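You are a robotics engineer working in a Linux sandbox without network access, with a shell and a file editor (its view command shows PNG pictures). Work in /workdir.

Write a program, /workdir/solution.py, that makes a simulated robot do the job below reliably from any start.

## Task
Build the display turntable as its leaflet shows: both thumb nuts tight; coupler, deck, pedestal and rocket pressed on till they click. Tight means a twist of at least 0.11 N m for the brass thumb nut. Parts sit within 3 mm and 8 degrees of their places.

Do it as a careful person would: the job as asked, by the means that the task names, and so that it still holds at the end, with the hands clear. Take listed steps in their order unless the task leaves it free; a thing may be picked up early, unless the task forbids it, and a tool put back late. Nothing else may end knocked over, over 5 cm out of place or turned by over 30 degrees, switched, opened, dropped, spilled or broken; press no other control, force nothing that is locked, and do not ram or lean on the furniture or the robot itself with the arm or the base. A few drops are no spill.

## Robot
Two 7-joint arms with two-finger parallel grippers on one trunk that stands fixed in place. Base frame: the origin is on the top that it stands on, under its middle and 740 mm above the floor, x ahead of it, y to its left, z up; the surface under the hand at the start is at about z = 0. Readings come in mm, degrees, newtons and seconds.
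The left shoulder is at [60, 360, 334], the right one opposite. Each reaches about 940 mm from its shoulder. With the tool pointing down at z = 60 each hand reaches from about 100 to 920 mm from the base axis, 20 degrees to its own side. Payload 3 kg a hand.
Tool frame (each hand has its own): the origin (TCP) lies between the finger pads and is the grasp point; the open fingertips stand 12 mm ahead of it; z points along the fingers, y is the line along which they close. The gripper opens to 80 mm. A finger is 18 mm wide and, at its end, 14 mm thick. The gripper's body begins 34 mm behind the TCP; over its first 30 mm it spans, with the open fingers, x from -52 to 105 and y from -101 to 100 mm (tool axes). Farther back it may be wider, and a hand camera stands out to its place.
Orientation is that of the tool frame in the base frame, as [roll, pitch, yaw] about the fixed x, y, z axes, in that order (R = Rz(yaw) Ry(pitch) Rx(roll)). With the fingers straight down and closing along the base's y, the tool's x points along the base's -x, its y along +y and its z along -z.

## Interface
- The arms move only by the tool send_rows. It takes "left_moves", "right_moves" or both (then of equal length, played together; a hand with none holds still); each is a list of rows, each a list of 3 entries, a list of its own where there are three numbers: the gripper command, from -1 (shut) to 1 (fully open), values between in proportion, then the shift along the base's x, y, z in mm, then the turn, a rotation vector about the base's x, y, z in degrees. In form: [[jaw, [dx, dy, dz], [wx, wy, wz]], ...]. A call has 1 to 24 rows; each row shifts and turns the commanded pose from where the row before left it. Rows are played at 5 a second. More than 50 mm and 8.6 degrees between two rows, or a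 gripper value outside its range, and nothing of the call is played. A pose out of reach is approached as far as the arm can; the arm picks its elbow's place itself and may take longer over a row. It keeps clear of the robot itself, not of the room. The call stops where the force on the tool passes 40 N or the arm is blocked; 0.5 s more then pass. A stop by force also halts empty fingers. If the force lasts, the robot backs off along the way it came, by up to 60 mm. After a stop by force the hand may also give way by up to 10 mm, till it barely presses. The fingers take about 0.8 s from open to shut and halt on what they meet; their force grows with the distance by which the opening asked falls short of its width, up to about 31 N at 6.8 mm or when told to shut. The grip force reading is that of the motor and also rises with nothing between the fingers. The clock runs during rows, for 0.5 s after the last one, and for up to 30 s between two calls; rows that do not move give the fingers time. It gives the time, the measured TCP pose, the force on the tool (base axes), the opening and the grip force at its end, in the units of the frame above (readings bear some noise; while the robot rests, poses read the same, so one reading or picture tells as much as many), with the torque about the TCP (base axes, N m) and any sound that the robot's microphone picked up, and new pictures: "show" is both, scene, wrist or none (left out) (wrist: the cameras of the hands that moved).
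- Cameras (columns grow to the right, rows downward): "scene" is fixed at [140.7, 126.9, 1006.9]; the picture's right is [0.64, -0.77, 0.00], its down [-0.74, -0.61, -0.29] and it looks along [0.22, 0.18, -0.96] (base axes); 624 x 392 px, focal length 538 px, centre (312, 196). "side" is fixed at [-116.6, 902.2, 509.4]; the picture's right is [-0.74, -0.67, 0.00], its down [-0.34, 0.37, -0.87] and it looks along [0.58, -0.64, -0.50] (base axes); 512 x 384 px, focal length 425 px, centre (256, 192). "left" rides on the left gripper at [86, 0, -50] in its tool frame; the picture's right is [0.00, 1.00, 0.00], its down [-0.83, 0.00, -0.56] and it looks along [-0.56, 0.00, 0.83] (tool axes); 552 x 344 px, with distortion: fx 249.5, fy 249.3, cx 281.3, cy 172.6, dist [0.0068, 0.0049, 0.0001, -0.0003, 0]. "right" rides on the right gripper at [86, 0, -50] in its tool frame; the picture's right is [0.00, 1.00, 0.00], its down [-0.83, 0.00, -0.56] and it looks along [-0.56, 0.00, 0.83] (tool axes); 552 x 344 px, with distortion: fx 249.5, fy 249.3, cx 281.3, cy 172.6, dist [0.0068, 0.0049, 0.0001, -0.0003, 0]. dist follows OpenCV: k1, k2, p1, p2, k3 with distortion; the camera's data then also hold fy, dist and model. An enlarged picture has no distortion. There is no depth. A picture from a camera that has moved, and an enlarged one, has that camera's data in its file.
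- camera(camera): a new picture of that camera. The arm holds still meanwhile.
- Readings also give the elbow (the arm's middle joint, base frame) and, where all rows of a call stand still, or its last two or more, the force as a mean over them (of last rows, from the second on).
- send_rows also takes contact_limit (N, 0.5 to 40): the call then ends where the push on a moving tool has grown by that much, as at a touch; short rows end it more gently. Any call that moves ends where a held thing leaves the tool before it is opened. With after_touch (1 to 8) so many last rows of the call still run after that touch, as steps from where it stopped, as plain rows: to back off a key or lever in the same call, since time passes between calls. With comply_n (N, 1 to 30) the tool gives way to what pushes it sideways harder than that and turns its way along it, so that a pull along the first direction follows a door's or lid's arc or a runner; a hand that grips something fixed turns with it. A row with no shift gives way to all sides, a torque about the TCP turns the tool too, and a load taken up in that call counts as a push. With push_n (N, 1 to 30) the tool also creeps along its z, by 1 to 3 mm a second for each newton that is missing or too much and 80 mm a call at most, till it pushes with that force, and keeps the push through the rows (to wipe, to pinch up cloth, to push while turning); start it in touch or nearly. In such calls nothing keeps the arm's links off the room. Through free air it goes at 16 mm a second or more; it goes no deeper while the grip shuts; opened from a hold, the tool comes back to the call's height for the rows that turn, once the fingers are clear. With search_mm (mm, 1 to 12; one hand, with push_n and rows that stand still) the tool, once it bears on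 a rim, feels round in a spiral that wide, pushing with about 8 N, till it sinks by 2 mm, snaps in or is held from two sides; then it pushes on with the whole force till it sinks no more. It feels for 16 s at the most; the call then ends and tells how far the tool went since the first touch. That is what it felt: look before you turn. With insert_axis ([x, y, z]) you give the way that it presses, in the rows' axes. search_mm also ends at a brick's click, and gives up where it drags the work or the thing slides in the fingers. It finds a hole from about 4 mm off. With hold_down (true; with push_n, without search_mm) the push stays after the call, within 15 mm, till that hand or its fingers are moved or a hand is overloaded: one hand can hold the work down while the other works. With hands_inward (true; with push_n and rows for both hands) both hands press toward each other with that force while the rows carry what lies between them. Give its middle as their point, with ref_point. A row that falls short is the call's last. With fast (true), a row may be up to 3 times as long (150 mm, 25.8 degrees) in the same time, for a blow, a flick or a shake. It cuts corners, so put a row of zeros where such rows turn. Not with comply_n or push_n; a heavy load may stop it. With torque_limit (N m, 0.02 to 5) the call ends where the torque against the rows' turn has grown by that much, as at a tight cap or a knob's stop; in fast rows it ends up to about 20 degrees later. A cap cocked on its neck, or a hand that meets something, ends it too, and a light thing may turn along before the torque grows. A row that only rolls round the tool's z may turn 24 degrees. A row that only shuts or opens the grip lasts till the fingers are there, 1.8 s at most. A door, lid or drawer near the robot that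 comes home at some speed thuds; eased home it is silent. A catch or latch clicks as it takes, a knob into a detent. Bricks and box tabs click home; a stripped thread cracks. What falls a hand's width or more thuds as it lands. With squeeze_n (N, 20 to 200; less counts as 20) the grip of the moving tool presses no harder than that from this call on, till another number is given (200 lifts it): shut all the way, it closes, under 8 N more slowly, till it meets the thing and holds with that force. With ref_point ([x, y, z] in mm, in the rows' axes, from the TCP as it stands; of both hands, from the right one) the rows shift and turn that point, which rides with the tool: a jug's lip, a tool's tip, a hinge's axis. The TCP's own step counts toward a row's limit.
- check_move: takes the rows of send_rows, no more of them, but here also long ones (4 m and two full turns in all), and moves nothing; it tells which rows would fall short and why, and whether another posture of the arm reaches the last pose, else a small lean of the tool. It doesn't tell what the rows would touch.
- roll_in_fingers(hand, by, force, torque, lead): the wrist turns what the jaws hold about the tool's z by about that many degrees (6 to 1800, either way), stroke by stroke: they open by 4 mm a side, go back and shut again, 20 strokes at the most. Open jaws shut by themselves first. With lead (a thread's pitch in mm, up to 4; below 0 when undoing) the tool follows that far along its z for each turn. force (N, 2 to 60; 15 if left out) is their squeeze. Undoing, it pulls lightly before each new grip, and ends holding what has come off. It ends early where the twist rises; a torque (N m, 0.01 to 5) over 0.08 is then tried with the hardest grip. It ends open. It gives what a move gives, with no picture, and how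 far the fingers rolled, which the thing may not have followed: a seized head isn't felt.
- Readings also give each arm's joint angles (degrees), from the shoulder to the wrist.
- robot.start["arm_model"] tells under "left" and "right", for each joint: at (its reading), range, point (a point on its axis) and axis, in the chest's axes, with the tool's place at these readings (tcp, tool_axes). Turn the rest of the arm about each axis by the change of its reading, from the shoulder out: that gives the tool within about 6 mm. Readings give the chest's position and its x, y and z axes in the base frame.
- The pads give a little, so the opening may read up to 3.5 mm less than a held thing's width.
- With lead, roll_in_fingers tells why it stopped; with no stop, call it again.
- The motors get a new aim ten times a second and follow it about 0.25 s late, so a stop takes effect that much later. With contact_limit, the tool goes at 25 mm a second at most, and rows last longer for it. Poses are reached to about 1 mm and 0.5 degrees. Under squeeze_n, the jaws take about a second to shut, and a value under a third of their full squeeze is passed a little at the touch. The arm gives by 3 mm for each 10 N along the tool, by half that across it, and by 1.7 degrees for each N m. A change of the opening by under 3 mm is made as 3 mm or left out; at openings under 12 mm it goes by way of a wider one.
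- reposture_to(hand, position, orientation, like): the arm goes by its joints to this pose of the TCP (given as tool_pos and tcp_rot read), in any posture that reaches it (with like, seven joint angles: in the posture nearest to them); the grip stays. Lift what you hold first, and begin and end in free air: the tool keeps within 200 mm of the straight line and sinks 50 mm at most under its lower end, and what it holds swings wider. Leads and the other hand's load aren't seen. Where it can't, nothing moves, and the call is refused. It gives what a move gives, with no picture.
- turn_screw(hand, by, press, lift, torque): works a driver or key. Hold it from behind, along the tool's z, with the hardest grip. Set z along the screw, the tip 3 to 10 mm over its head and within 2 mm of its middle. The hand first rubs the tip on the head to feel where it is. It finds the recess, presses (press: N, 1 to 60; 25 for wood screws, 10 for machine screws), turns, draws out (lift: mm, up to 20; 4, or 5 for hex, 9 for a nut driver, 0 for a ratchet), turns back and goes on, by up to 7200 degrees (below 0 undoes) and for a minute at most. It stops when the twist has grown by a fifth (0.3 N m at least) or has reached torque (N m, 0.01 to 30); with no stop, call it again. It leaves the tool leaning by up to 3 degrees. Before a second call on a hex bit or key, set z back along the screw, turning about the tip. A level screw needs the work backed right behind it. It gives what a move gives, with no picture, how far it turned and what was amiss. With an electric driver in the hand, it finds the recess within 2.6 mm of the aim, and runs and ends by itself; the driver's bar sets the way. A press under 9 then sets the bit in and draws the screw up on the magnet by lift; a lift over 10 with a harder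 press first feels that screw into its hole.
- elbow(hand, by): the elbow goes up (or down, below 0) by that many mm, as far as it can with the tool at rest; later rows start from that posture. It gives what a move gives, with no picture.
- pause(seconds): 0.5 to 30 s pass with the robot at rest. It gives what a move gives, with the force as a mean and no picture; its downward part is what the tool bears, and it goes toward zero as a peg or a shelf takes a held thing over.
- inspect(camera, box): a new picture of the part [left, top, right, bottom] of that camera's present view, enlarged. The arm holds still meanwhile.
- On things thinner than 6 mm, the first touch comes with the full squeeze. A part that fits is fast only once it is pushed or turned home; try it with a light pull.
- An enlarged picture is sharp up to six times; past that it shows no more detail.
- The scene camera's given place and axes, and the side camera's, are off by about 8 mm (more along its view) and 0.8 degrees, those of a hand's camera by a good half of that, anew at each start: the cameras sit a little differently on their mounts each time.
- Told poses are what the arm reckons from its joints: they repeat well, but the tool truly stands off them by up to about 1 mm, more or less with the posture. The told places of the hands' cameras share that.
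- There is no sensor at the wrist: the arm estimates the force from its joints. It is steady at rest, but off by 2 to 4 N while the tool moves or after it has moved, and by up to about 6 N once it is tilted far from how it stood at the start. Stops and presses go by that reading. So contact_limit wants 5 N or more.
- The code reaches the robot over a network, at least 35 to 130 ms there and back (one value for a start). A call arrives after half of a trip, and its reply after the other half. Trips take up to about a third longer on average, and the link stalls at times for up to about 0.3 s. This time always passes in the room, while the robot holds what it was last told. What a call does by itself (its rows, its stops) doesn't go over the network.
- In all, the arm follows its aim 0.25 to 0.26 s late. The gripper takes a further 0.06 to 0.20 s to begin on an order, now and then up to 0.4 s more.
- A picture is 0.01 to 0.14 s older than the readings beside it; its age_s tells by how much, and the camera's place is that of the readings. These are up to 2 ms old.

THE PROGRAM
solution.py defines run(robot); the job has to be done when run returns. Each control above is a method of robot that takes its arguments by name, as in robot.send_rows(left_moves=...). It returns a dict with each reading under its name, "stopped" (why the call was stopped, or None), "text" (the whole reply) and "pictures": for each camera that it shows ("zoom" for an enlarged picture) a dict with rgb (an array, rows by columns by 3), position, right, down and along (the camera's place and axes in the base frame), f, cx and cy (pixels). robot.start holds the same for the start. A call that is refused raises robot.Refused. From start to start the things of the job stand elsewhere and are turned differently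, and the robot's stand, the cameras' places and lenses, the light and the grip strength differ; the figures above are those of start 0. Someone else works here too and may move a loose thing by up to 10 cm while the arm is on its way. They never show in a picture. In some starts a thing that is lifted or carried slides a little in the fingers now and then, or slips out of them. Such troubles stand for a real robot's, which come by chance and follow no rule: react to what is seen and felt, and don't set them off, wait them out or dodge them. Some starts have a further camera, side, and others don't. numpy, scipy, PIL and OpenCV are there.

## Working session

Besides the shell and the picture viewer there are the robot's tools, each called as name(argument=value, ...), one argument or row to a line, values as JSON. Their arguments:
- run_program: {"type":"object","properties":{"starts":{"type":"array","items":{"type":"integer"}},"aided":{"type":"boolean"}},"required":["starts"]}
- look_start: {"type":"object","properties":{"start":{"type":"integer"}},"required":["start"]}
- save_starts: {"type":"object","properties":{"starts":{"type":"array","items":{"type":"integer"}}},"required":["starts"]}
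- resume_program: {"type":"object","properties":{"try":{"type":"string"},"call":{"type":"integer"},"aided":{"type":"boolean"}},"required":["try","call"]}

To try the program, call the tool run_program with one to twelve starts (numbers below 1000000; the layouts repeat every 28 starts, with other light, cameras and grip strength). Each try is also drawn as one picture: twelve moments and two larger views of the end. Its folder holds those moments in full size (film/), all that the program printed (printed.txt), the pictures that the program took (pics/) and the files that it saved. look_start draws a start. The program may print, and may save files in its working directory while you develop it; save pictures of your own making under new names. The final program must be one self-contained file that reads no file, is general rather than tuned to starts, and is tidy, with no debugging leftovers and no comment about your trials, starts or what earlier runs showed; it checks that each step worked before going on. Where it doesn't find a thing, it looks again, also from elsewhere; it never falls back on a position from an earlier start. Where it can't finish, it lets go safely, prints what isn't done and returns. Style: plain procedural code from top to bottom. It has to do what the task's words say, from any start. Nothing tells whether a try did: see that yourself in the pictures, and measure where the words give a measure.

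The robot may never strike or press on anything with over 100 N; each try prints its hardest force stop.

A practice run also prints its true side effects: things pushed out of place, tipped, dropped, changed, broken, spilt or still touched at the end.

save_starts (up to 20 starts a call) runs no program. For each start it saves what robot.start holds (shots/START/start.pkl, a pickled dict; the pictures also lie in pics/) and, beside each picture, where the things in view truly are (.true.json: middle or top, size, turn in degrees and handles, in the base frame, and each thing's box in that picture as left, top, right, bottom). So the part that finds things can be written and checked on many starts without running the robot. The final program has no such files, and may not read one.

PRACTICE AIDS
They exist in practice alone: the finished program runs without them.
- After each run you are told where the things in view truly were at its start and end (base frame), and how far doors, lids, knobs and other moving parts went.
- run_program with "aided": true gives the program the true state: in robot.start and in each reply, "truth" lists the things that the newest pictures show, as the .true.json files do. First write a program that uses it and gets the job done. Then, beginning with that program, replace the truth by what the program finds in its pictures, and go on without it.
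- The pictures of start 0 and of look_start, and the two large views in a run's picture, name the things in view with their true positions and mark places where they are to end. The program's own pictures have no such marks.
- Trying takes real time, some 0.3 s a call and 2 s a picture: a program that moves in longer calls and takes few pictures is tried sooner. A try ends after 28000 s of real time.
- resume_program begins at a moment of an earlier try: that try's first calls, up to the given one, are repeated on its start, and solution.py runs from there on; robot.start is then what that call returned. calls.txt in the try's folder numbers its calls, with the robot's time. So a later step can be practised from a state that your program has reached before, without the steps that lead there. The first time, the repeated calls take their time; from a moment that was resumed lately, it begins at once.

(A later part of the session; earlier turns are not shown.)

```bash
cd /workdir; cat src/i_looking.py src/d_parts.py src/y_debug.py
```

```text
# ---------------------------------------------------------------- looking with the left hand's camera

# Where the camera stands to look over the whole top; each search goes on to the next list.
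STATIONS = [[(370, y, 470) for y in (660, 420, 180, -60)], [(440, y, 430) for y in (-120, 90, 300, 510, 720)],
            [(330, y, 520) for y in (760, 530, 280, 40)]]
SURVEY_BOXES = [(138, 0, 414, 184), (138, 160, 414, 344)]
FINGER_BOX, FINGER_OPENING = (120, 170, 440, 344), 50


def take_view(cell, box=None):
    """A picture from the hand at rest: of this part of what its camera sees, or of all."""
    if not cell.at_rest:
        call(cell, "pause", seconds=0.5)
    box = [int(side) for side in ((0, 0, *cell.lens.size) if box is None else box)]
    picture, tool = call(cell, "inspect", camera="left", box=box)["pictures"]["zoom"], tool_now(cell)
    screens = [(finger_shape(cell.now["left_opening"]), tool)] + ([(cell.held.shape, tool @ cell.held.hold)] if cell.held else [])
    return SimpleNamespace(
        tool=tool, camera=tool @ cell.mount, f=picture["f"], centre=np.array([picture["cx"], picture["cy"]]) - 0.5, screens=screens,
        size=np.array(picture["rgb"].shape[1::-1]), image=cv2.GaussianBlur(np.float32(picture["rgb"]), (0, 0), 0.8) * cell.gains)


def close_view(cell, point, radius):
    """An enlarged picture of what lies within this radius of the point."""
    lens, seen = cell.lens, moved(inv(tool_now(cell) @ cell.mount), point)
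    depth = max(seen[2], 40)
    half = lens.size / 2 * np.clip(2 * radius * lens.f / depth / lens.size[1], 1 / 6, 1)
    middle = np.clip(seen[:2] / depth * lens.f + lens.centre, half, lens.size - half)
    return take_view(cell, np.r_[middle - half, middle + half])


def point_camera(cell, target, distance, pitch=10, yaw=0):
    """Bring the camera this far from the target, with the hand as near to this yaw as the arm allows."""
    around, options = surroundings(cell), []
    for turn, flatter, farther in product(range(-150, 181, 30), (0, 20), (0, 60)):
        pose = pointing_down(STILL, yaw + turn, pitch - flatter)
        pose[:3, 3] = target - moved(pose @ cell.mount, (distance + farther) * UP)
        joints = postures(pose)
        if len(joints):
            cost = posture_cost(joints, arm_room(joints, around, True, load_points(cell)), around)
            options.append(SimpleNamespace(cost=cost.min() + abs(turn) + 2 * flatter + farther, joints=joints[cost.argmin()]))
    if not cheapest(options):
        raise RuntimeError("the camera can't be brought to where it would see")
    travel(cell, cheapest(options).joints)


def go_to_station(cell, station):
    point_camera(cell, station * (1 - UP), station[2], pitch=34)


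def survey(cell):
    """Pictures of the whole top, from other places than the last time."""
    views, cell.surveys = [], cell.surveys + 1
    for station in STATIONS[(cell.surveys - 1) % len(STATIONS)]:
        go_to_station(cell, station)
        if not cell.held:
            set_jaws(cell, WIDE_OPEN)
        views += [take_view(cell, box) for box in SURVEY_BOXES]
    for view in views:
        read_colours(view)
    return views


def finger_marks(opening):
    """The lines on the fingers that face the camera: each tip, and both borders of the light side."""
    lines = [((3, 10.8), (8.5, 10.8)), ((9.55, 7), (9.55, -5)), ((14.35, 6), (14.35, -4))]
    marks = [(np.array([(8.75, side * (opening / 2 + y), z) for y, z in line]), np.array([1.0, 0, 0])) for line in lines for side in (1, -1)]
    return make_shape([(None, box((0, 1), (0, 1), (-101, -100)))], marks, 0.4)


def find_fingers(view, opening):
    """How far the dark fingertips stand, in the view, from where the camera's mount puts them."""
    dark_then_light = ([((y, 9.9), (y, 11.9)) for y in np.linspace(3, 8.5, 6)] + [((8.8, z), (10.3, z)) for z in np.linspace(-5, 7, 6)]
                       + [((6, z), (13, z)) for z in (-4, 1, 6)])
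    steps, brightness, score = np.arange(-14, 14.1, 0.5), np.log(view.image.mean(2) + 6), 0
    shifts = box(steps, steps, steps)
    for pair, side in product(dark_then_light, (1, -1)):
        pixels = [project(view, moved(view.tool, shifts + (8.75, side * (opening / 2 + y), z))) for y, z in pair]
        dark, light = (brightness[tuple(np.int32(np.clip(each + 0.5, 0, view.size - 1)).T[::-1])] for each in pixels)
        score = score + np.clip(light - dark, -0.6, 0.6)
    return shifts[score.argmax()]


def calibrate_on_fingers(cell, view, shift=STILL):
    """Correct the camera's mount so that the fingers are seen where they are; gives how well they match."""
    view.camera, view.screens = view.tool @ cell.mount, []
    pose, share = fit([view], finger_marks(cell.now["left_opening"]), view.tool @ frame(shift), np.array([1.5, 1.5, 1.5, 0, 0, 0.7]), 1.2,
                      view.tool[:3, :3], STILL)
    log("fingers", vec(inv(view.tool) @ pose), share); shot("fingers", view, [(finger_marks(cell.now["left_opening"]), pose)])  #dbg
    if share > 0.4:
        cell.mount = inv(pose) @ view.camera
    return share


def prepare_camera(cell):
    """Set the camera's colours by the wooden top, and its place on the hand by the fingers."""
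    for station in (STATIONS[0][2], STATIONS[0][1], STATIONS[1][2]):
        go_to_station(cell, station)
        set_jaws(cell, FINGER_OPENING)
        cell.gains = cell.gains * white_balance([take_view(cell)])
        view = take_view(cell, FINGER_BOX)
        if calibrate_on_fingers(cell, view, find_fingers(view, cell.now["left_opening"])) > 0.4:
            cell.calibrated = True
            return
    raise RuntimeError("the hand's camera doesn't show the fingers")


def level_camera(cell):
    """Turn the camera's mount till the plinth, seen from close by, lies level."""
    view = close_view(cell, moved(cell.plinth.pose, TOP * UP), 110)
    set_jaws(cell, FINGER_OPENING)
    fingers = take_view(cell, FINGER_BOX)
    for _ in range(2):
        view.camera = view.tool @ cell.mount
        pose, share = fit([view], cell.plinth.shape, cell.plinth.pose, np.array([6, 6, 3, 1, 1, 2]), 6)
        eye, tilt = view.camera[:3, 3], np.degrees(cross(pose[:3, 2], UP))
        log("level", vec(pose), share)  #dbg
        if share < 0.5 or norm(tilt) > 2:
            raise RuntimeError("the plinth doesn't show clearly")
        levelling = frame(eye, tilt) @ frame(-eye)
        cell.mount, cell.plinth.pose = inv(view.tool) @ levelling @ view.camera, levelling @ pose
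        calibrate_on_fingers(cell, fingers)


def find_plinth(cell, views):
    """Find the plinth in the survey, then look closely for its exact pose and for which way round it stands."""
    plinth, before = cell.plinth, cell.plinth.pose
    for found in detect(views, {"plinth": plinth.shape})[:2]:
        plinth.pose = found.pose
        point_camera(cell, moved(plinth.pose, TOP * UP), 270)
        view = take_view(cell)
        plinth.pose = fit([view], plinth.shape, plinth.pose, np.array([6, 6, 3, 0, 0, 3]), 10)[0]
        view = close_view(cell, moved(plinth.pose, TOP * UP), 110)
        fits = [fit([view], plinth.shape, plinth.pose @ spin(turn), np.array([2, 2, 2, 0.5, 0.5, 1]), 3) for turn in (0, 90, 180, 270)]
        pose, share = max(fits, key=lambda entry: entry[1] - apart(entry[0], before)[1] / 9000)
        plinth.pose = frame(turn=np.degrees(cross(pose[:3, 2], UP))) @ pose
        plinth.pose[:3, 3] = pose[:3, 3]
        log("plinth", vec(plinth.pose), [round(s, 2) for _, s in fits], true_of(cell, plinth)); shot("plinth", view, [(plinth.shape, pose)])  #dbg
        if share > 0.45:
            return
    plinth.pose = before
    raise RuntimeError("the plinth is not to be seen")


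def track_plinth(cell, motions=(np.eye(4),)):
    """Bring the plinth's pose up to date from where the hand is; tells whether it was seen near where one of these motions takes it."""
    plinth, view = cell.plinth, take_view(cell)
    fits = [fit([view], plinth.shape, plinth.pose @ motion, np.array([4, 4, 0.7, 0, 0, 3]), 6) for motion in motions]
    pose, share = max(fits, key=lambda entry: entry[1])
    log("track", vec(pose), round(share, 2), true_of(cell, plinth), true_nuts()); shot("track", view, [(plinth.shape, pose)])  #dbg
    if share > 0.4:
        plinth.pose = pose
    return share > 0.4


def refresh(cell, views):
    """Bring what is known of the loose things up to date with these views."""
    for thing in [thing for thing in cell.things if thing.name not in ("plinth", "leaflet")]:
        showing = [view for view in views if in_sight(view, thing, cell.things)]
        if showing:
            seen = judged(showing, thing)
            thing.pose, thing.sureness = seen.pose, seen.sureness
            log_thing("lost" if seen.sureness < 0.2 else "kept", cell, thing)  #dbg
    cell.things = [thing for thing in cell.things if thing.sureness > 0.2]
    wanted = [step.name for step in cell.steps if not step.turns]
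    for names in ({"rack"} | {"deck"} & set(wanted), set(wanted) - {"deck"}):
        for thing in detect(views, {name: SHAPES[name] for name in sorted(names)}, cell.things):
            if thing.sureness > 0.35 or sum(other.name == thing.name for other in cell.things) < wanted.count(thing.name):
                cell.things.append(thing)
                log_thing("new", cell, thing)  #dbg


def take_stock(cell, views):
    """Work out from a survey where everything stands, and where the top is bare."""
    for view in views:
        view.camera = view.tool @ cell.mount
    cell.things = [cell.plinth] + (find_leaflets(views, cell.plinth.pose[0, 3] + 90) or [t for t in cell.things if t.name == "leaflet"])
    log("leaflets", [vec(t.pose) for t in cell.things[1:]])  #dbg
    refresh(cell, views)
    cell.ground, cell.stale = open_ground(views, surroundings(cell).points), False
    log_missing(cell)  #dbg


def look_over(cell):
    views = survey(cell)
    find_plinth(cell, views)
    if cell.first_place is None:
        level_camera(cell)
        cell.first_place = cell.plinth.pose
    take_stock(cell, views)


def open_wide(cell):
    """Take empty fingers out of the camera's way, if there is room."""
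    if not cell.held and hand_room(surroundings(cell).points, cell.aim, WIDE_OPEN) > 4:
        set_jaws(cell, WIDE_OPEN)


def look_around(cell):
    """See what lies under the hand."""
    open_wide(cell)
    view = take_view(cell)
    read_colours(view)
    refresh(cell, [view])
    shot("around", view, [(t.shape, t.pose) for t in cell.things])  #dbg


def measure_hold(cell):
    """See how the part really sits in the fingers; tells whether it was seen there."""
    part = cell.held
    view = close_view(cell, moved(tool_now(cell) @ part.hold, part.shape.middle), 1.2 * part.shape.radius)
    view.screens, pads = view.screens[:1], moved(inv(part.hold), PAD * UP)
    loose, grooved = np.array([2, 0.3, 2, 0.7, 4, 1.5]), np.array([0.4, 0.3, 2, 0.4, 0.7, 3 if KINDS[part.name].symmetry else 0])

    def fitted(slide, spread):
        return fit([view], part.shape, view.tool @ slide @ part.hold, spread, 2.5, view.tool[:3, :3], pads)

    pose, share = fitted(np.eye(4), loose if part.grip.closing or slant_of(part.hold) > 5 else grooved)
    if share < 0.55:
        slides = [frame((x, 0, z + PAD), (0, turn, 0)) @ frame(-PAD * UP) for x, z, turn in product((0, 4, -4), (0, 4, 8, -3), (0, 12, -12))]
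        other, best = max((fitted(slide, loose) for slide in slides), key=lambda entry: entry[1])
        pose, share = (other, best) if best > share + 0.08 else (pose, share)
    log("hold", part.name, vec(inv(view.tool) @ pose @ inv(part.hold)), round(share, 2)); shot("hold", view, [(part.shape, pose)])  #dbg
    if share > 0.3:
        part.hold = inv(view.tool) @ pose
    return share > 0.3


def sharpen_on(cell, seat, radius):
    """Shift the plinth's pose till what lies round this seat matches exactly."""
    plinth = cell.plinth
    view = close_view(cell, moved(plinth.pose @ seat, STILL), radius)
    pose, share = fit([view], plinth.shape, plinth.pose, np.array([0.7, 0.7, 0, 0, 0, 0]), 1.5)
    log("sharpen", (pose - plinth.pose)[:3, 3], round(share, 2)); shot("sharpen", view, [(plinth.shape, pose), *view.screens[1:]])  #dbg
    if share > 0.4:
        plinth.pose = pose


def seen_on_seat(cell, name, seat, heights):
    """The pose of a part on or above its seat, or None if it isn't to be seen there from any side."""
    shape, plinth, tracked = SHAPES[name], cell.plinth, True
    under = joined([(SHAPES["plinth"], np.eye(4))] + [(SHAPES[other], at) for other, at in cell.built if at is not seat])
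    middle, spread = shape.middle + np.mean(heights) * UP, np.array([0.4, 0.4, 2, 0, 0, 4 if KINDS[name].symmetry else 0])
    for yaw in (None, 0, 90, -90):
        if yaw is not None:
            leave(cell)
            if not tracked:
                look_over(cell)
            point_camera(cell, moved(plinth.pose @ seat, middle), 220, yaw=yaw)
        tracked = track_plinth(cell)
        if tracked:
            view = close_view(cell, moved(plinth.pose @ seat, middle), 1.2 * shape.radius + 0.5 * max(heights))
            fits = [fit([view], shape, raised(plinth.pose @ seat, height), spread, 2, screens=[(under, plinth.pose)]) for height in heights]
            pose, share = max(fits, key=lambda entry: entry[1])
            log("seen", name, vec(inv(plinth.pose @ seat) @ pose), [round(s, 2) for _, s in fits], true_of(cell, thing_at(name, pose))); shot("seen", view, [(shape, pose)], [(under, plinth.pose)])  #dbg
            if share > 0.4:
                return pose
    return None


# ---------------------------------------------------------------- what is known about the things

def grip(width, heights, closing=None, at=(0, 0), mounts=True):
    """A place for the middle of the pads. `closing` is the way across flat faces; a round grip has none."""
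    return SimpleNamespace(width=width, heights=heights, closing=closing, at=at, mounts=mounts)


def end_grips(length):
    return [grip(length, (length / 2,), (0, 0, side), mounts=False) for side in (1, -1)]


def kind(colour, symmetry, rests=(), tops=(), grips=(), depth=0, clicks=False, most_slant=50, easy_slant=20):
    """What a kind of thing looks like and how it is handled.

    symmetry: how many turns round its axis look alike (0: all). rests: (tilt, roll) of its ways to lie.
    tops: (half length, half width, height) of what a part could fall on. depth: how far it slides onto its seat.
    most_slant: how far the fingers may lean from its axis while it is mounted; up to easy_slant no regrasp is worth it.
    """
    return SimpleNamespace(colour=colour, symmetry=symmetry, rests=[(0, 0), *rests], tops=tops, grips=grips, depth=depth,
                           clicks=clicks, most_slant=most_slant, easy_slant=easy_slant)


KINDS = {
    "plinth": kind("white", 4, tops=[(90, 90, TOP)]),
    "leaflet": kind("white", 1),
    "rack": kind("black", 2, tops=[(60, 13, 7.8)]),
    "spacer": kind("blue", 0, [(90, 0)], depth=30, grips=[grip(12.4, (15.5, 17.5, 19.5)), *end_grips(19.5)]),
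    "motor": kind("teal", 1, depth=10.5, grips=[
        grip(26.4, (11.5, 14, 17), (0, 1, 0), (30, 0)), grip(26.4, (11.5, 14, 17, 20), (0, -1, 0), (30, 0), mounts=False),
        grip(6.6, (35, 37.5, 40), at=(-14, 0), mounts=False)]),
    "nut": kind("brass", 0, [(90, 0), (180, 0)], depth=4, most_slant=3, grips=[grip(18, (12.5, 14, 15.5, 17, 7.5)), *end_grips(12.7)]),
    "post": kind("black", 2, [(90, 0), (90, 90)], depth=8.3, grips=[
        *(grip(20, (15.5, 18, 21), (side, 0, 0)) for side in (1, -1)), *(grip(14, (16, 21, 26), (0, side, 0)) for side in (1, -1))]),
    "coupler": kind("black", 4, depth=8, clicks=True, grips=[grip(9.8, (23, 25, 27, 28.5))]),
    "deck": kind("card", 0, tops=[(70, 70, 4)], depth=11.8, clicks=True, grips=[grip(30, (13.5, 16, 18.5))]),
    "pedestal": kind("black", 0, [(90, 0)], depth=15, clicks=True, grips=[grip(43.8, (11.5, 14, 17)), grip(8, (40, 43), mounts=False)]),
    "rocket": kind("red", 4, [(102, 0), (95, 45)], depth=11, clicks=True, most_slant=62, easy_slant=62, grips=[grip(25, (46, 50, 54.5))]),
}
NUT_LOOSE, NUT_TIGHT, THREAD_PITCH, NUT_OPENING, NUT_TORQUE = 52.1, 47.9, 0.7, 24, 0.16
FREE_TURN = 2136  # so far a nut spins down its thread before it can touch the motor's ear


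def leaflet_steps():
    """Each part with its seat on the plinth, in the leaflet's order."""
    def steps(name, seats, turns=False):
        return [SimpleNamespace(name=name, seat=seat, turns=turns, free_turn=FREE_TURN) for seat in seats]

    def on_studs(height):
        return [frame((*stud, height)) for stud in STUDS]

    return (steps("spacer", on_studs(TOP)) + steps("motor", [frame((14, 0, 28))]) + steps("nut", on_studs(NUT_LOOSE))
            + steps("nut", on_studs(NUT_TIGHT), turns=True)
            + steps("post", [spin(45 + 90 * k) @ frame((68, 0, 26.8), (0, 0, 90)) for k in range(4)])
            + steps("coupler", [frame((0, 0, 55))]) + steps("deck", [frame((0, 0, 68.7))])
            + steps("pedestal", [frame((0, 0, 72.5))]) + steps("rocket", [frame((0, 0, 102.4))]))


import time as _time, pickle as _pickle, os as _os
np.set_printoptions(precision=2, suppress=True, linewidth=250)
_D = SimpleNamespace(log=None, n=0, truth=[], calls=0, t0=_time.time())
def vec(T): return np.r_[T[:3, 3], turn_of(T)]
def log(*a):
    if _D.log is None: _D.log = open('log.txt', 'w')
    print(*a, file=_D.log, flush=True)
def log_call(cell, control, arguments, reply):
    _D.calls += 1
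    if reply.get('truth') and reply.get('pictures'): _D.truth = reply['truth']; _D.all = getattr(_D, 'all', {}); _D.all.update({(t['name'], tuple(t['centre'])): t for t in reply['truth']})
    if control in ('pause', 'inspect'): return
    n = cell.now; opts = {k: v for k, v in arguments.items() if k in ('contact_limit', 'push_n', 'search_mm', 'by')}
    extra = '; '.join(l[:170] for l in reply['text'].split('\n') if not l.startswith(('left_', 'right_', 'chest', 'time', 'left j', 'right j')))
    like = f" dq {np.abs(np.array(arguments['like']) - n['left_joint angles']).max():.0f} dp {np.array(n['left_tool_pos']) - arguments['position']}" if 'like' in arguments else ''
    log(f"  #{_D.calls} t{n['time']} r{_time.time() - _D.t0:.0f} {control[:4]}{len(arguments.get('left_moves', ''))}{opts or ''} {n['left_tool_pos']} {n['left_tcp_rot']} F{n['left_ft_force']} w{n['left_opening']} g{n['left_grip_force']}{like} {extra}")
def true_of(cell, thing):
    m = middle_of(thing); c = [(norm(m[:2] - t['centre'][:2]), k) for k, t in enumerate(_D.truth) if t['name'].endswith(thing.name)]
    if not c: return 'T?'
    t = _D.truth[min(c)[1]]
    return f"T{t['centre']} y{t.get('yaw')} t{t.get('tilt')} d{min(c)[0]:.1f}"
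def log_thing(what, cell, thing):
    if what == 'kept': return
    log(what, thing.name, middle_of(thing), f"lean {lean_of(thing.pose):.0f} yaw {np.degrees(np.arctan2(thing.pose[1, 1], thing.pose[0, 1])) - 90:.0f} sure {thing.sureness:.2f}", true_of(cell, thing) if what[:4] != 'plan' else '')
def log_missing(cell):
    log('stock', sorted(f"{t.name}:{t.sureness:.2f}" for t in cell.things))
def shot(name, view, items, screens=()):
    _D.n += 1
    im = np.uint8(np.clip(view.image, 0, 255))[:, :, ::-1].copy()
    for m, T in items:
        for a in outline(view, m, T, screens)[1]: im[int(a[1] + 0.5), int(a[0] + 0.5)] = (255, 0, 255)
    cv2.imwrite(f'dbg_{_D.calls:04d}_{name}.jpg', im, [cv2.IMWRITE_JPEG_QUALITY, 88])
    if name in ('hold', 'seen', 'close', 'sharpen'):
        _pickle.dump(dict(view={k: v for k, v in vars(view).items() if k in ('tool', 'camera', 'f', 'centre', 'size')}, poses=[T for _, T in items], call=_D.calls), open(f'dbg_{_D.calls:04d}_{name}.pkl', 'wb'))
def true_nuts():
    P = [t for t in _D.truth if t['name'].endswith('plinth')]
    return 'N' + str([(round(t['yaw'] - P[0]['yaw']) % 360, int(t['centre'][2])) for t in sorted(_D.truth, key=lambda t: t['centre'][0] + 0.4 * t['centre'][1]) if t['name'].endswith('nut') and t['centre'][2] > 45]) if P else ''
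```

```bash
cd /workdir; cat src/e_search.py; cat lg.sh t26.py; ls runs | grep 043
```

```text
# ---------------------------------------------------------------- finding things by colour and outline

WOOD = np.array([170.0, 150.0, 112.0])
# Each colour as (log red/green, log blue/green, log brightness), less that of the wooden top: mean and spread.
COLOURS = {
    "wood": ((0, 0, -0.1), (0.025, 0.04, 0.35)), "card": ((0.08, -0.08, -0.1), (0.02, 0.03, 0.25)),
    "brass": ((0.1, -0.45, -0.25), (0.07, 0.14, 0.45)), "black": ((-0.1, 0.21, -0.8), (0.05, 0.08, 0.33)),
    "white": ((-0.125, 0.23, 0.42), (0.035, 0.05, 0.25)), "teal": ((-0.25, 0.23, 0.05), (0.07, 0.06, 0.35)),
    "blue": ((-0.35, 0.68, -0.6), (0.16, 0.18, 0.4)), "red": ((0.7, 0.15, -0.7), (0.28, 0.14, 0.45)),
    "steel": ((-0.12, 0.23, -0.05), (0.06, 0.08, 0.14)),
}
CELL = 4
GROUND = np.stack(np.meshgrid(np.arange(0, 760, CELL), np.arange(-600, 920, CELL), 0.0, indexing="ij"), -1)[:, :, 0]


def white_balance(views):
    """The gains for red, green and blue that give the wooden top in these views its usual colour."""
    spots, samples = box(np.arange(130, 470, 5), np.arange(-200, 480, 5), [0]), []
    for view in views:
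        pixels = np.int32(project(view, spots))
        samples.append(view.image[tuple(pixels[((pixels >= 0) & (pixels < view.size)).all(1)].T[::-1])])
    samples = np.vstack(samples) + 1
    tints = np.log(samples / samples[:, [1]])
    woody = np.ones(len(samples), bool)
    for limit in (0.15, 0.1, 0.07, 0.07):
        woody = norm(tints - np.median(tints[woody], axis=0), axis=1) < limit
    return np.float32(WOOD / np.median(samples[woody], axis=0))


def on_level(view, pixel, height):
    """The point at this height that the pixel shows."""
    ray = view.camera[:3, :3] @ np.r_[(pixel - view.centre) / view.f, 1]
    return view.camera[:3, 3] + ray * (height - view.camera[2, 3]) / min(ray[2], -0.1)


def pixels_per_mm(view):
    return view.f / norm(on_level(view, view.size / 2, 0) - view.camera[:3, 3])


def read_colours(view):
    """Give the view, for each colour, a map of how surely each pixel has it."""
    logs = np.log((view.image + 6) / (WOOD + 6))
    tint, brightness = logs[..., [0, 2]] - logs[..., [1]], logs[..., 1]
    is_wood = np.float32(norm(tint, axis=2) < 0.11)
    level = cv2.GaussianBlur(brightness * is_wood, (0, 0), 25) / (cv2.GaussianBlur(is_wood, (0, 0), 25) + 0.01)
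    features = np.dstack([tint, brightness - level])
    odds = {name: (1 + (((features - mean) / spread) ** 2).sum(2) / 6) ** -4.5 / np.prod(spread)
            for name, (mean, spread) in COLOURS.items()}
    total = sum(odds.values())
    view.colours = {name: np.float32(value / total) for name, value in odds.items()}
    for name in ("blue", "brass"):  # a long patch of these colours is a lead of another kit
        _, labels, patches, _ = cv2.connectedComponentsWithStats(np.uint8(view.colours[name] > 0.3))
        view.colours[name][(patches[:, 2:4].max(1)[labels] > 75 * pixels_per_mm(view)) & (labels > 0)] = 0
    view.clear = np.ones(is_wood.shape, np.float32)
    for shape, pose in view.screens:
        block_out(view, shape, pose)


def block_out(view, shape, pose):
    """Leave out of the search what this shape covers in the view."""
    view.clear[cv2.dilate(painted(view, shape, pose, [None, *COLOURS], view.size), np.ones((5, 5))) > 0] = 0


def bare_wood(views, spots):
    """For a grid of spots on the top: how surely some view shows bare wood there, or -1 where none sees it."""
    return np.max([cv2.remap(np.where(view.clear > 0, view.colours["wood"], -1), np.float32(project(view, spots)), None,
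                             cv2.INTER_NEAREST, borderValue=-1) for view in views], axis=0)


def open_ground(views, known):
    """Which cells of the top bear nothing but what stands on these known points; even a thin lead takes a cell."""
    def narrowed(view):
        scale = pixels_per_mm(view)
        wood = cv2.erode(cv2.GaussianBlur(view.colours["wood"], (0, 0), scale), np.ones((int(10 * scale) + 1,) * 2))
        return changed(view, colours={"wood": wood})

    distance = cKDTree(known[known[:, 2] < 50, :2]).query(GROUND[..., :2], distance_upper_bound=20)[0]
    return (bare_wood(map(narrowed, views), GROUND) > 0.35) | (distance < 14)


def find_leaflets(views, behind):
    """The leaning sheets farther off than `behind`: each hides a wide block of the top, with wood before and beside it."""
    wood = bare_wood(views, GROUND)
    deep, wide = 40 // CELL, 420 // CELL
    pattern = np.full((deep + 4, wide + 8), 3, np.float32)
    pattern[:4], pattern[4:, 4:-4] = 1, -0.8
    score = cv2.matchTemplate(np.where(wood < 0, 0, 2 * wood - 1), pattern / abs(pattern).sum(), cv2.TM_CCORR)
    score[:int(behind / CELL)] = 0
    leaflets = []
    while score.max() > 0.45:
        row, column = np.unravel_index(score.argmax(), score.shape)
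        score[:, max(0, column - wide):column + wide] = 0
        pose = frame(GROUND[row + 4, column + 4] + (94, 208, 0), (0, 0, -90))
        leaflets.append(thing_at("leaflet", fit(views, SHAPES["leaflet"], pose, np.array([3, 3, 0, 0, 0, 3]), 8)[0]))
    return leaflets


def thing_at(name, pose, sureness=1.0, shape=None):
    return SimpleNamespace(name=name, shape=shape or SHAPES[name], tops=KINDS[name].tops, pose=pose, sureness=sureness)


def middle_of(thing):
    return moved(thing.pose, thing.shape.middle)


def window(image, corner, size):
    return cv2.warpAffine(image, np.float32([[1, 0, -corner[0]], [0, 1, -corner[1]]]), tuple(map(int, size)), flags=cv2.INTER_NEAREST)


def match(view, shape, pose, colour, reach):
    """Slide the shape's coloured picture over the view. Gives the overlap (0 to 1) and the pose at the best place."""
    middle = moved(pose, shape.middle)
    scale = view.f / max(moved(inv(view.camera), middle)[2], 40)
    rim, reach = int(max(2, (2.5 + 0.04 * shape.radius) * scale)), int(reach * scale) + 1
    pixels = np.clip(project(view, moved(pose, shape.corners)), -reach - 150, view.size + reach + 150)
    corner = np.int32(pixels.min(0)) - rim - 1
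    size = np.int32(pixels.max(0)) + rim + 2 - corner
    names = sorted({name for name, _ in shape.solids if name})
    canvas = painted(view, shape, pose, names, size, corner)
    clear = window(view.clear, corner - reach, size + 2 * reach)

    def total(name, mask):
        share = clear * window(view.colours[name], corner - reach, size + 2 * reach) if name else clear
        return cv2.matchTemplate(share, np.float32(mask), cv2.TM_CCORR)

    seen = total(None, canvas > 0)
    around = (cv2.dilate(canvas, cv2.getStructuringElement(cv2.MORPH_ELLIPSE, (2 * rim + 1,) * 2)) > 0) & (canvas == 0)
    common = sum(total(name, canvas == k + 1) for k, name in enumerate(names))
    least = (0.9 if shape.radius < 70 else 0.6) * np.count_nonzero(canvas)
    overlap = common / (np.maximum(seen, least) + total(colour, around) + 1) * (seen > 0.8 * least)
    _, best, _, place = cv2.minMaxLoc(overlap)
    return best, frame(on_level(view, project(view, middle) + place - reach, middle[2]) - middle) @ pose


def settled(shape, pose, floor):
    return raised(pose, floor - moved(pose, shape.corners)[:, 2].min())


def ways_to_lie(name):
    """The poses in which the thing can rest, with its middle over the origin."""
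    shape, known = SHAPES[name], KINDS[name]
    poses = []
    for tilt, roll in known.rests:
        span = 360 if tilt % 180 else 360 / known.symmetry if known.symmetry else 1
        for yaw in np.arange(0, span, np.clip(600 / shape.radius, 8, 20)):
            poses.append(settled(shape, spin(yaw) @ frame(turn=(0, tilt, 0)) @ spin(roll) @ frame(-shape.middle), 0))
    return poses


def floor_at(view, pixel, things):
    """The height of what a loose part seen at this pixel would rest on."""
    heights = [0.0]
    for thing in things:
        for half_x, half_y, height in thing.tops:
            x, y, _ = abs(moved(inv(thing.pose), on_level(view, pixel, thing.pose[2, 3] + height + 8)))
            if x < half_x and y < half_y:
                heights.append(thing.pose[2, 3] + height)
    return max(heights)


def shrunk(view, scale):
    """The colour maps of the view at a smaller size."""
    small = {name: cv2.resize(image, None, fx=scale, fy=scale, interpolation=cv2.INTER_AREA)
             for name, image in [*view.colours.items(), (None, view.clear)]}
    return SimpleNamespace(camera=view.camera, f=view.f * scale, centre=(view.centre + 0.5) * scale - 0.5,
                           size=np.array(small[None].shape[::-1]), clear=small[None], colours=small)


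def guesses(view, name, shape, supports):
    """The thing in those poses in which it would explain a patch of its colour in this view."""
    colour, poses = KINDS[name].colour, ways_to_lie(name)
    view = shrunk(view, min(1, 20 / (shape.radius * pixels_per_mm(view))))
    radius = shape.radius * pixels_per_mm(view)
    blurred = cv2.GaussianBlur(view.colours[colour] * view.clear, (0, 0), 0.25 * radius)
    peaks = (blurred >= cv2.dilate(blurred, np.ones((int(1.4 * radius) | 1,) * 2))) & (blurred > 0.15)
    for pixel in np.argwhere(peaks)[np.argsort(-blurred[peaks])][:14, ::-1]:
        floor, tries = floor_at(view, pixel, supports) * UP, []
        for pose in poses:
            middle = moved(pose, shape.middle)
            pose = frame(on_level(view, pixel, (middle + floor)[2]) - middle) @ pose
            tries.append(match(view, shape, pose, colour, 0.8 * shape.radius))
        tries.sort(key=lambda entry: -entry[0])
        for overlap, pose in tries[:3]:
            if overlap > max(0.3, 0.9 * tries[0][0]):
                for reach in (0.3, 0.1):
                    pose = match(view, shape, pose, colour, reach * shape.radius)[1]
                yield thing_at(name, pose, overlap, shape)


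def judged(views, thing):
    """The thing, fitted anew to the views that show it, with how sure that is (0 to 1)."""
    shape, known, middle = thing.shape, KINDS[thing.name], middle_of(thing)
    views = [view for view in views if (abs(project(view, middle) - view.size / 2) < view.size / 2).all()] or views
    turn = 8 if known.symmetry or abs(thing.pose[2, 2]) < 0.99 else 0
    pose, share = fit(views, shape, thing.pose, np.array([3, 3, 0, 0, 0, turn]), 2 + 0.04 * shape.radius)
    overlaps = [match(view, shape, pose, known.colour, 1)[0] for view in views]
    wood = bare_wood(views, ring(shape.radius + 6, 0, middle)[None])
    standing = 1 if moved(pose, shape.corners)[:, 2].min() > 3 else min(1, 4 * np.mean(wood > 0.5))
    return changed(thing, pose=pose, share=share, sureness=standing * share * sum(overlaps) / max(1, np.count_nonzero(overlaps)))


def explained(view, thing, others):
    """Whether the others already account for most of the coloured patch where the thing is seen."""
    own, *taken = (painted(view, each.shape, each.pose, [KINDS[thing.name].colour], view.size) for each in [thing, *others])
    taken = cv2.dilate(np.max([0 * own, *taken], axis=0), np.ones((3, 3)))
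    return taken[own > 0].sum() >= 0.55 * own.sum()


def near_enough(view, thing):
    """Whether the view is fine enough there to tell one thing from another."""
    return norm(middle_of(thing) - view.camera[:3, 3]) / view.f < max(1.5, thing.shape.radius / 30)


def detect(views, shapes, known=()):
    """The things of these kinds (name: shape) that the views show besides the known ones, the surest first."""
    found = [(judged([view], guess), view) for name, shape in shapes.items() for view in views
             for guess in guesses(view, name, shape, known) if near_enough(view, guess) and not explained(view, guess, known)]
    things = []
    for thing, view in sorted(found, key=lambda entry: -entry[0].sureness):
        if thing.sureness > 0.2 and not explained(view, thing, [*known, *things]):
            things.append(judged(views, thing))
    return sorted([thing for thing in things if thing.sureness > 0.2], key=lambda thing: -thing.sureness)


def in_sight(view, thing, others):
    """Whether the view would show nearly all of the thing."""
    points = moved(thing.pose, thing.shape.corners)
    clear = cv2.remap(view.clear, np.float32(project(view, points))[None], None, cv2.INTER_NEAREST)[0] > 0
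    for other in others:
        if other is not thing and clear.mean() > 0.85:
            clear &= ~hidden(other.shape, moved(inv(other.pose), points + 0.5 * UP), moved(inv(other.pose), view.camera[:3, 3]))
    return clear.mean() > 0.85 and near_enough(view, thing)
#!/bin/bash
# lg.sh run start from to [width]: log between line numbers
sed -n $3,$4p runs/$1_start$2/log.txt | grep -v "off aim" | sed -E 's/ r[0-9]+ / /; s/\{.contact_limit.: ([0-9]+)\}/c\1/; s/\{.push_n.: ([0-9]+)\}/P\1/; s/.push_n.: /P/; s/, .search_mm.: /S/; s/, /,/g; s/ +/ /g; s/ dq [0-9] dp [^]]*\]//; s/\[ /[/g; s/array//g; s/stops so far: [0-9]+(,the hardest at [0-9]+ N)?;?//; s/hardest press of base,trunk or arm so far: [0-9]+ N;?//; s/\(left hand\): //; s/the force on the tool changed by as much as was asked.*/TOUCH/; s/; the commanded.*//; s/left hand out of reach,approached as far as the arm can/OOR/; s/the left tool went since the first touch/went/; s/(-?180\.0|-?179\.[0-9]),/D,/; s/ g[0-9.]+//; s/\.[0-9]+([],])/\1/g9' | cut -c1-${5:-170}
from t15 import *
import re
src=open('src/f_arm.py').read(); i=src.index('def arm_room'); j=src.index('def hand_room')
exec(src[i:j].replace('def arm_room','def arm_terms').replace('return np.min([np.minimum(joints','return np.array([np.minimum(joints').replace('], axis=0)','])'),globals())
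NAMES='limit shoulder bar fixed wall lower obst refused'.split()
def mkcell(s):
    things,P=layout(s); L=[t for t in things if t.name=='leaflet'][0]
    wood=np.float32((GROUND[...,1]<L.pose[1,3]+315)&(GROUND[...,0]<L.pose[0,3]-96)&(GROUND[...,1]>L.pose[1,3]-380)&(GROUND[...,0]>60))
    return SimpleNamespace(things=things,plinth=P,ground=wood>0,failed=[],refused=[np.full(7,999)],now={'left_joint angles':[0,0,0,120,0,60,0]})
def best(pose,around,trav=False):
    Q=postures(pose)
    if not len(Q): return 'none'
    T=arm_terms(Q,around,trav); k=T.min(0).argmax(); return f"{T[:,k].min():.0f}{NAMES[T[:,k].argmin()][:3]} {Q[k,2:6].round().astype(int).tolist()}"
def near(cell,name,at): return min((t for t in cell.things if t.name==name),key=lambda t:norm(middle_of(t)[:2]-at))
if __name__=='__main__':
    cell=mkcell(2); A=surroundings(cell)
    for yaw in range(0,360,30): print(yaw,*[best(pointing_down((247,304,z),yaw),A,t) for z,t in ((64,0),(109,0),(109,1))],sep=' | ')
    for s,name,at in ((15,'nut',(159,265)),(22,'post',(160,313)),(23,'rocket',(448,75))):
        cell=mkcell(s); t=near(cell,name,at); print(s,name,vec(t.pose),[(o.name,middle_of(o).round(),round(cKDTree(moved(o.pose,o.shape.skin)).query(moved(t.pose,t.shape.skin))[0].min())) for o in cell.things if o is not t and cKDTree(moved(o.pose,o.shape.skin)).query(moved(t.pose,t.shape.skin))[0].min()<70])
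043_start124
043_start125
043_start126
043_start127
043_start128
043_start129
043_start130
043_start131
043_start132
043_start133
043_start134
043_start135
```

```bash
cd /workdir; grep -n "=====\|TROUBLE\|^plan\|^set down\|^close\|refused\|^hold\|nut \[" runs/043_start126/log.txt | cut -c1-210 | sed -n '1,140p'
```

```text
3:===== spacer False 5.4
22:new nut [454.04 199.45   6.35] lean 0 yaw 0 sure 0.75 T[455.0, 200.0, 7.0] y62.0 t0 d1.1
30:new nut [329.91 311.19   9.02] lean 90 yaw -176 sure 0.45 T[330.0, 316.0, 9.0] y90.0 t90 d4.8
35:plan (11, True, array([413.59,  72.98,  19.  ,  -0.  , 180.  ,   0.  ]), array([ 39.,  -0.,  -0., 146.,  -0.,  35.,  39.])) spacer [413.59  72.98   9.75] lean 0 yaw 0 sure 0.62 
40:close 0.99 spacer [413.41  73.32   9.75] lean 0 yaw 0 sure 0.87 T[415.0, 74.0, 10.0] y-175.0 t0 d1.7
57:hold spacer [-0.57  0.07  1.52 -0.   -0.15 -0.  ] 0.96
63:hold spacer [-0.2   0.    0.12  0.02  0.11 -0.  ] 0.96
80:===== spacer False 103.3
83:plan (27, True, array([455.36, 298.53,  19.  , -23.49, 178.46,   0.  ]), array([ 10.,  -9.,  -1., 156.,  -0.,  33.,  24.])) spacer [455.36 298.53   9.75] lean 0 yaw 0 sure 0.65 
87:close 0.99 spacer [455.68 298.9    9.75] lean 0 yaw 0 sure 0.91 T[456.0, 299.0, 10.0] y152.0 t0 d0.3
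104:hold spacer [ 0.21  0.05  1.11 -0.01  0.   -0.  ] 0.94
110:hold spacer [ 0.04 -0.01 -0.02  0.02 -0.04 -0.  ] 0.95
127:===== motor False 148.8
130:plan (86, True, array([ 237.07,  256.88,   17.45, -128.6 , -115.64,  -11.25]), array([  11.,    7.,   37.,  159.,  152.,  -25., -202.])) motor [239.09 275.89  17.35] lean 0 yaw -96 sure 0.40 
134:lost nut [330.24 311.36   9.02] lean 90 yaw -175 sure 0.17 T[330.0, 316.0, 9.0] y90.0 t90 d4.6
135:new nut [329.7  316.02   9.02] lean 90 yaw -179 sure 0.84 T[330.0, 316.0, 9.0] y90.0 t90 d0.3
136:close 0.55 motor [240.15 276.72  17.35] lean 0 yaw -96 sure 0.26 T[240.0, 276.0, 18.0] y-96.0 t0 d0.7
150:refused [   0.    8.   48.  159.  149.  -26. -198.] [ 50. -10.   3. 155.  -8.  43. -30.] 4 reposture_to was refused: it found no way there; nothing moved
151:refused [   0.    8.   48.  159.  149.  -26. -198.] [  25.   -1.   26.  157.   71.    9. -114.] 3 reposture_to was refused: it found no way there; nothing moved
152:refused [   0.    8.   48.  159.  149.  -26. -198.] [  13.    3.   37.  158.  110.   -9. -156.] 2 reposture_to was refused: it found no way there; nothing moved
155:refused [  12.    4.   36.  156.  117.   -9. -164.] [  25.   -1.   26.  157.   71.    9. -114.] 2 reposture_to was refused: it found no way there; nothing moved
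161:hold motor [ 1.91  0.07  1.08 -0.21  1.02  0.08] 0.65
167:hold motor [-0.46  0.06  0.21  0.03  0.12 -0.13] 0.57
183:===== nut False 198.3
186:plan (13, True, array([454.21, 199.73,  16.  , -23.49, 178.46,   0.  ]), array([ 20.,  -5.,   3., 151.,   0.,  34.,  37.])) nut [454.21 199.73   6.35] lean 0 yaw 0 sure 0.83 
190:close 0.67 nut [454.19 199.62   6.35] lean 0 yaw 0 sure 0.65 T[455.0, 200.0, 7.0] y62.0 t0 d0.9
205:TROUBLE the nut has slipped out of the fingers
206:===== nut False 219.4
221:new nut [458.14 190.14   9.02] lean 90 yaw -32 sure 0.71 T[459.0, 190.0, 9.0] y56.0 t90 d0.9
225:new nut [329.75 315.71   9.02] lean 90 yaw -180 sure 0.47 T[330.0, 316.0, 9.0] y90.0 t90 d0.4
231:plan (305, False, array([462.09, 187.65,  17.69,  43.22, 149.58,  -9.58]), array([ 33.,  -4.,   0., 159.,  55.,  -0., -54.])) nut [458.14 190.14   9.02] lean 90 yaw -32 sure 0.71 
235:close 0.55 nut [458.34 190.05   9.02] lean 90 yaw -32 sure 0.53 T[459.0, 190.0, 9.0] y56.0 t90 d0.7
248:hold nut [-1.28  0.07  1.98 -0.05 -2.75  0.02] 0.51
249:set down [430.47 238.82  19.05  32.87 154.65  -6.46] [ 35.   3.  -3. 154. 105.  -3. -97.] False
267:plan (109, False, array([322.4 , 315.72,  16.31,   0.2 , 160.  ,  -0.03]), array([ -21.,  -20.,   24.,  163., -156.,  -18., -200.])) nut [329.75 315.71   9.02] lean 90 yaw -180 sure 0.47 
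272:close 0.61 nut [329.   315.56   9.02] lean 90 yaw -181 sure 0.59 T[330.0, 316.0, 9.0] y90.0 t90 d1.1
285:hold nut [-0.49  0.05  1.9  -0.02  0.77  0.29] 0.61
286:set down [427.41 369.9   18.63 102.12 -91.95  49.51] [-17.  -3.  -4. 153.  57.  64.  32.] True
287:refused [ -17.  -20.   22.  162. -160.  -17. -194.] [-17.  -3.  -4. 153.  57.  64.  32.] 4 reposture_to was refused: it found no way there; nothing moved
288:refused [ -17.  -20.   22.  162. -160.  -17. -194.] [-17. -11.   9. 157. -52.  24. -81.] 3 reposture_to was refused: it found no way there; nothing moved
289:refused [ -17.  -20.   22.  162. -160.  -17. -194.] [ -17.  -15.   15.  160. -106.    3. -137.] 2 reposture_to was refused: it found no way there; nothing moved
292:TROUBLE the nut has slipped out of the fingers
293:===== nut False 383.1
308:new nut [427.02 243.18   9.02] lean 90 yaw -23 sure 0.63 T[428.0, 244.0, 9.0] y66.0 t90 d1.3
309:new nut [479.69 351.38   9.02] lean 90 yaw -239 sure 0.56 T[481.0, 352.0, 7.0] y5.0 t180 d1.4
316:plan (258, False, array([432.67, 240.76,  14.52,  36.29, 176.3 ,  -0.  ]), array([ 17., -10.,   1., 157.,   0.,  33.,  -6.])) nut [427.02 243.18   9.02] lean 90 yaw -23 sure 0.63 
320:close 0.62 nut [426.75 243.52   9.02] lean 90 yaw -24 sure 0.60 T[428.0, 244.0, 9.0] y66.0 t90 d1.3
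333:hold nut [-1.05  0.02  2.25  0.   -1.57  0.01] 0.67
334:set down [ 436.71  233.88   16.8   -37.1  -174.56   -0.51] [ 19.  -9.  -0. 155.  -0.  35.  -5.] False
352:plan (254, False, array([435.75, 234.36,  14.52,  36.92, 176.17,  -0.  ]), array([ 18.,  -9.,   0., 156.,   0.,  33.,  -5.])) nut [430.12 236.83   9.02] lean 90 yaw -24 sure 0.71 
356:close 0.59 nut [430.36 237.06   9.02] lean 90 yaw -24 sure 0.57 T[431.0, 237.0, 9.0] y66.0 t90 d0.6
369:hold nut [-1.11  0.    2.23  0.01 -1.59  0.11] 0.68
370:set down [ 436.65  233.91   16.78  -37.1  -174.55   -0.51] [ 19.  -9.  -0. 155.  -0.  35.  -5.] False
388:plan (254, False, array([436.01, 234.25,  14.52,  36.28, 176.31,  -0.  ]), array([ 19.,  -9.,  -0., 156.,  -0.,  33.,  -5.])) nut [430.36 236.67   9.02] lean 90 yaw -23 sure 0.69 
392:close 0.60 nut [430.1  236.75   9.02] lean 90 yaw -24 sure 0.58 T[431.0, 237.0, 9.0] y66.0 t90 d0.9
405:hold nut [-1.05  0.02  2.27  0.   -1.6   0.11] 0.69
406:set down [ 436.7   233.87   16.82  -37.1  -174.53   -0.52] [ 19.  -9.  -0. 155.  -0.  35.  -5.] False
424:plan (254, False, array([436.12, 234.  ,  14.52,  36.5 , 176.26,  -0.  ]), array([ 19.,  -9.,  -0., 156.,  -0.,  33.,  -5.])) nut [430.48 236.44   9.02] lean 90 yaw -23 sure 0.72 
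428:close 0.61 nut [430.37 236.75   9.02] lean 90 yaw -24 sure 0.59 T[432.0, 237.0, 9.0] y66.0 t90 d1.7
441:hold nut [-0.84  0.05  1.29 -0.02 -1.84 -0.09] 0.61
442:set down [ 436.87  233.78   15.84  -37.05 -174.3    -0.6 ] [ 19.  -9.  -0. 155.  -0.  35.  -5.] False
460:TROUBLE there is no grasp that brings the nut to its seat
461:===== nut False 683.4
462:plan (280, False, array([ 437.1 ,  233.01,   16.4 ,  -34.36, -161.66,   -4.52]), array([ 15.,  -3.,   4., 145.,  -1.,  52.,  -4.])) nut [430.66 235.88   9.02] lean 90 yaw -24 sure 0.69 
466:close 0.69 nut [430.86 236.3    9.02] lean 90 yaw -24 sure 0.67 T[432.0, 236.0, 9.0] y66.0 t90 d1.2
479:hold nut [-0.47 -0.02  1.69  0.02 -1.5  -0.07] 0.7
480:set down [ 438.48  233.14   18.15  -34.05 -160.21   -4.94] [ 15.  -2.   4. 144.  -2.  54.  -4.] False
498:plan (279, False, array([ 438.3 ,  232.96,   16.4 ,  -33.03, -161.91,   -4.35]), array([ 16.,  -2.,   3., 145.,  -1.,  52.,  -3.])) nut [431.81 235.72   9.02] lean 90 yaw -23 sure 0.65 
502:close 0.71 nut [431.67 236.09   9.02] lean 90 yaw -24 sure 0.69 T[433.0, 236.0, 9.0] y66.0 t90 d1.3
515:hold nut [-0.09  0.04  1.47 -0.02 -1.59  0.04] 0.7
516:set down [ 438.73  232.95   17.84  -34.04 -160.12   -4.96] [ 15.  -2.   4. 144.  -2.  54.  -4.] False
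534:plan (279, False, array([ 438.33,  232.55,   16.4 ,  -33.35, -161.85,   -4.39]), array([ 16.,  -2.,   3., 145.,  -1.,  52.,  -3.])) nut [431.85 235.34   9.02] lean 90 yaw -23 sure 0.70 
538:close 0.72 nut [431.84 236.02   9.02] lean 90 yaw -24 sure 0.70 T[433.0, 236.0, 9.0] y66.0 t90 d1.2
551:hold nut [-0.24 -0.    1.76  0.01 -1.58 -0.09] 0.71
552:set down [ 438.7   233.03   18.16  -34.04 -160.13   -4.96] [ 15.  -2.   4. 144.  -2.  54.  -4.] False
570:plan (280, False, array([ 438.39,  233.12,   16.4 ,  -33.99, -161.73,   -4.47]), array([ 15.,  -2.,   4., 145.,  -1.,  52.,  -4.])) nut [431.93 235.96   9.02] lean 90 yaw -24 sure 0.65 
574:close 0.67 nut [431.62 236.3    9.02] lean 90 yaw -24 sure 0.65 T[433.0, 236.0, 9.0] y66.0 t90 d1.4
587:hold nut [-1.37  0.06  4.98 -0.05 -2.64  0.16] 0.76
588:set down [ 438.6   232.97   21.56  -33.82 -159.11   -5.25] [ 15.  -1.   4. 143.  -2.  55.  -4.] False
606:TROUBLE there is no grasp that brings the nut to its seat
607:===== nut False 953.3
608:plan (283, False, array([436.84, 233.49,  16.4 ,  34.57, 161.61,  -4.55]), array([ 16., -12.,   4., 166.,  10.,  12., -13.])) nut [432.06 235.64   9.02] lean 90 yaw -24 sure 0.58 
612:close 0.50 nut [431.8  236.19   9.02] lean 90 yaw -25 sure 0.48 T[433.0, 236.0, 9.0] y66.0 t90 d1.2
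625:hold nut [ 0.06  0.03  1.83  0.01 -0.41 -0.02] 0.59
626:set down [436.42 234.01  18.19  34.44 162.05  -4.41] [ 19. -12.   0. 165.   6.  12. -11.] False
644:plan (281, False, array([436.07, 234.06,  16.47, 173.22, -37.53,  15.15]), array([  19.,  -12.,    0.,  163.,    3.,   19., -189.])) nut [431.02 236.36   9.02] lean 90 yaw -24 sure 0.70 
648:lost nut [474.87 348.29   9.02] lean 90 yaw -226 sure 0.12 T[481.0, 352.0, 7.0] y5.0 t180 d7.2
649:new nut [481.74 350.35   6.35] lean 180 yaw -0 sure 0.73 T[481.0, 352.0, 7.0] y5.0 t180 d1.8
650:close 0.69 nut [433.58 235.15   9.02] lean 90 yaw -23 sure 0.60 T[433.0, 236.0, 9.0] y66.0 t90 d1.0
662:TROUBLE the nut has slipped out of the fingers
663:===== nut False 1073.8
682:new nut [481.2  351.32   9.02] lean 90 yaw -179 sure 0.46 T[481.0, 352.0, 7.0] y5.0 t180 d0.7
683:new nut [434.8  237.4    9.02] lean 90 yaw -103 sure 0.45 T[436.0, 235.0, 7.0] y23.0 t180 d2.7
687:plan (158, False, array([ 421.18,  231.77,   19.4 , -104.38,  131.27,   13.74]), array([132.,  39., -99., 155.,  36.,  43.,  76.])) nut [434.8  237.4    9.02] lean 90 yaw -103 sure 0.45 
689:TROUBLE the arm has stopped short
```

```bash
cd /workdir; ./lg.sh 043 126 676 720 260; echo; grep -n "stops so far" runs/043_start130/log.txt | grep -n "hardest at" | head -2 | cut -c1-330; grep -n "plinth \[" runs/043_start126/log.txt | tail -1
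```

```text
new rack [356.68 333.78 6.7 ] lean 0 yaw -269 sure 0.61 T[355.0,334.0,7.0] y-89.0 t0 d1.7
new rocket [427.65 -129.54 15.2 ] lean 102 yaw -247 sure 0.68 T[429.0,-129.0,15.0] y114.0 t102 d1.4
new coupler [241.54 371.92 12.75] lean 0 yaw -1 sure 0.54 T[242.0,372.0,13.0] y-1.0 t0 d0.5
new pedestal [405.57 -31.04 20.5 ] lean 0 yaw 0 sure 0.53 T[407.0,-30.0,21.0] y-70.0 t0 d1.8
new post [472.81 125.76 20.51] lean 0 yaw -226 sure 0.47 T[474.0,127.0,21.0] y-47.0 t0 d1.7
new post [322.15 243.21 20.51] lean 0 yaw -206 sure 0.47 T[323.0,244.0,21.0] y-25.0 t0 d1.2
new nut [481.2 351.32 9.02] lean 90 yaw -179 sure 0.46 T[481.0,352.0,7.0] y5.0 t180 d0.7
new nut [434.8 237.4 9.02] lean 90 yaw -103 sure 0.45 T[436.0,235.0,7.0] y23.0 t180 d2.7
new post [395.3 297.71 20.51] lean 0 yaw 8 sure 0.43 T[396.0,299.0,21.0] y-171.0 t0 d1.5
new post [130.21 215.92 20.51] lean 0 yaw 60 sure 0.37 T[131.0,216.0,21.0] y61.0 t0 d0.8
stock ['coupler:0.54','deck:0.64','leaflet:1.00','nut:0.45','nut:0.46','pedestal:0.53','plinth:1.00','post:0.37','post:0.43','post:0.47','post:0.47','rack:0.61','rocket:0.68']
plan (158,False,([421.18, 231.77, 19.4 ,-104.38, 131.27, 13.74]),([132., 39.,-99.,155., 36., 43., 76.])) nut [434.8 237.4 9.02] lean 90 yaw -103 sure 0.45 
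 #535 t1136.3 repo0 [270.2,149.7,89.8] [163.3,-20.7,-140.1] F[-3.3,2.0,5] w79.2 dq 34 dp [-81.04 -56.47 2]  stopped the force on the tool passed its limit at 73 N (the readings are from after the stop)
TROUBLE the arm has stopped short
 #536 t1139.3 repo0 [413.8,178.1,383.1] [D,-33.7,-179.9] F[-1.8,-0.6,-1.4] w79.6 

1:960:  #750 t1130.4 r2031 send4{'push_n': 14} [290.1, 121.7, 81.0] [179.9, 0.5, -168.4] F[0.3, 1.1, 2.1] w9.0 g30.7 heard: snap; stops so far: 1, the hardest at 55 N; stopped in row 3 (left hand): the force on the tool passed its limit at 55 N (the readings are from after the stop); the commanded pose is now the measured one
2:962:  #751 t1131.8 r2035 send1 [290.1, 121.9, 81.0] [179.9, 0.5, -168.4] F[0.5, 1.3, 1.1] w16.8 g0.0 stops so far: 1, the hardest at 55 N
673:plinth [291.18 118.01  -0.07   0.     0.   -88.55] [0.68, 0.66, 0.68, 0.83] T[292.0, 118.0, 28.0] y-88.0 t0 d0.8
```

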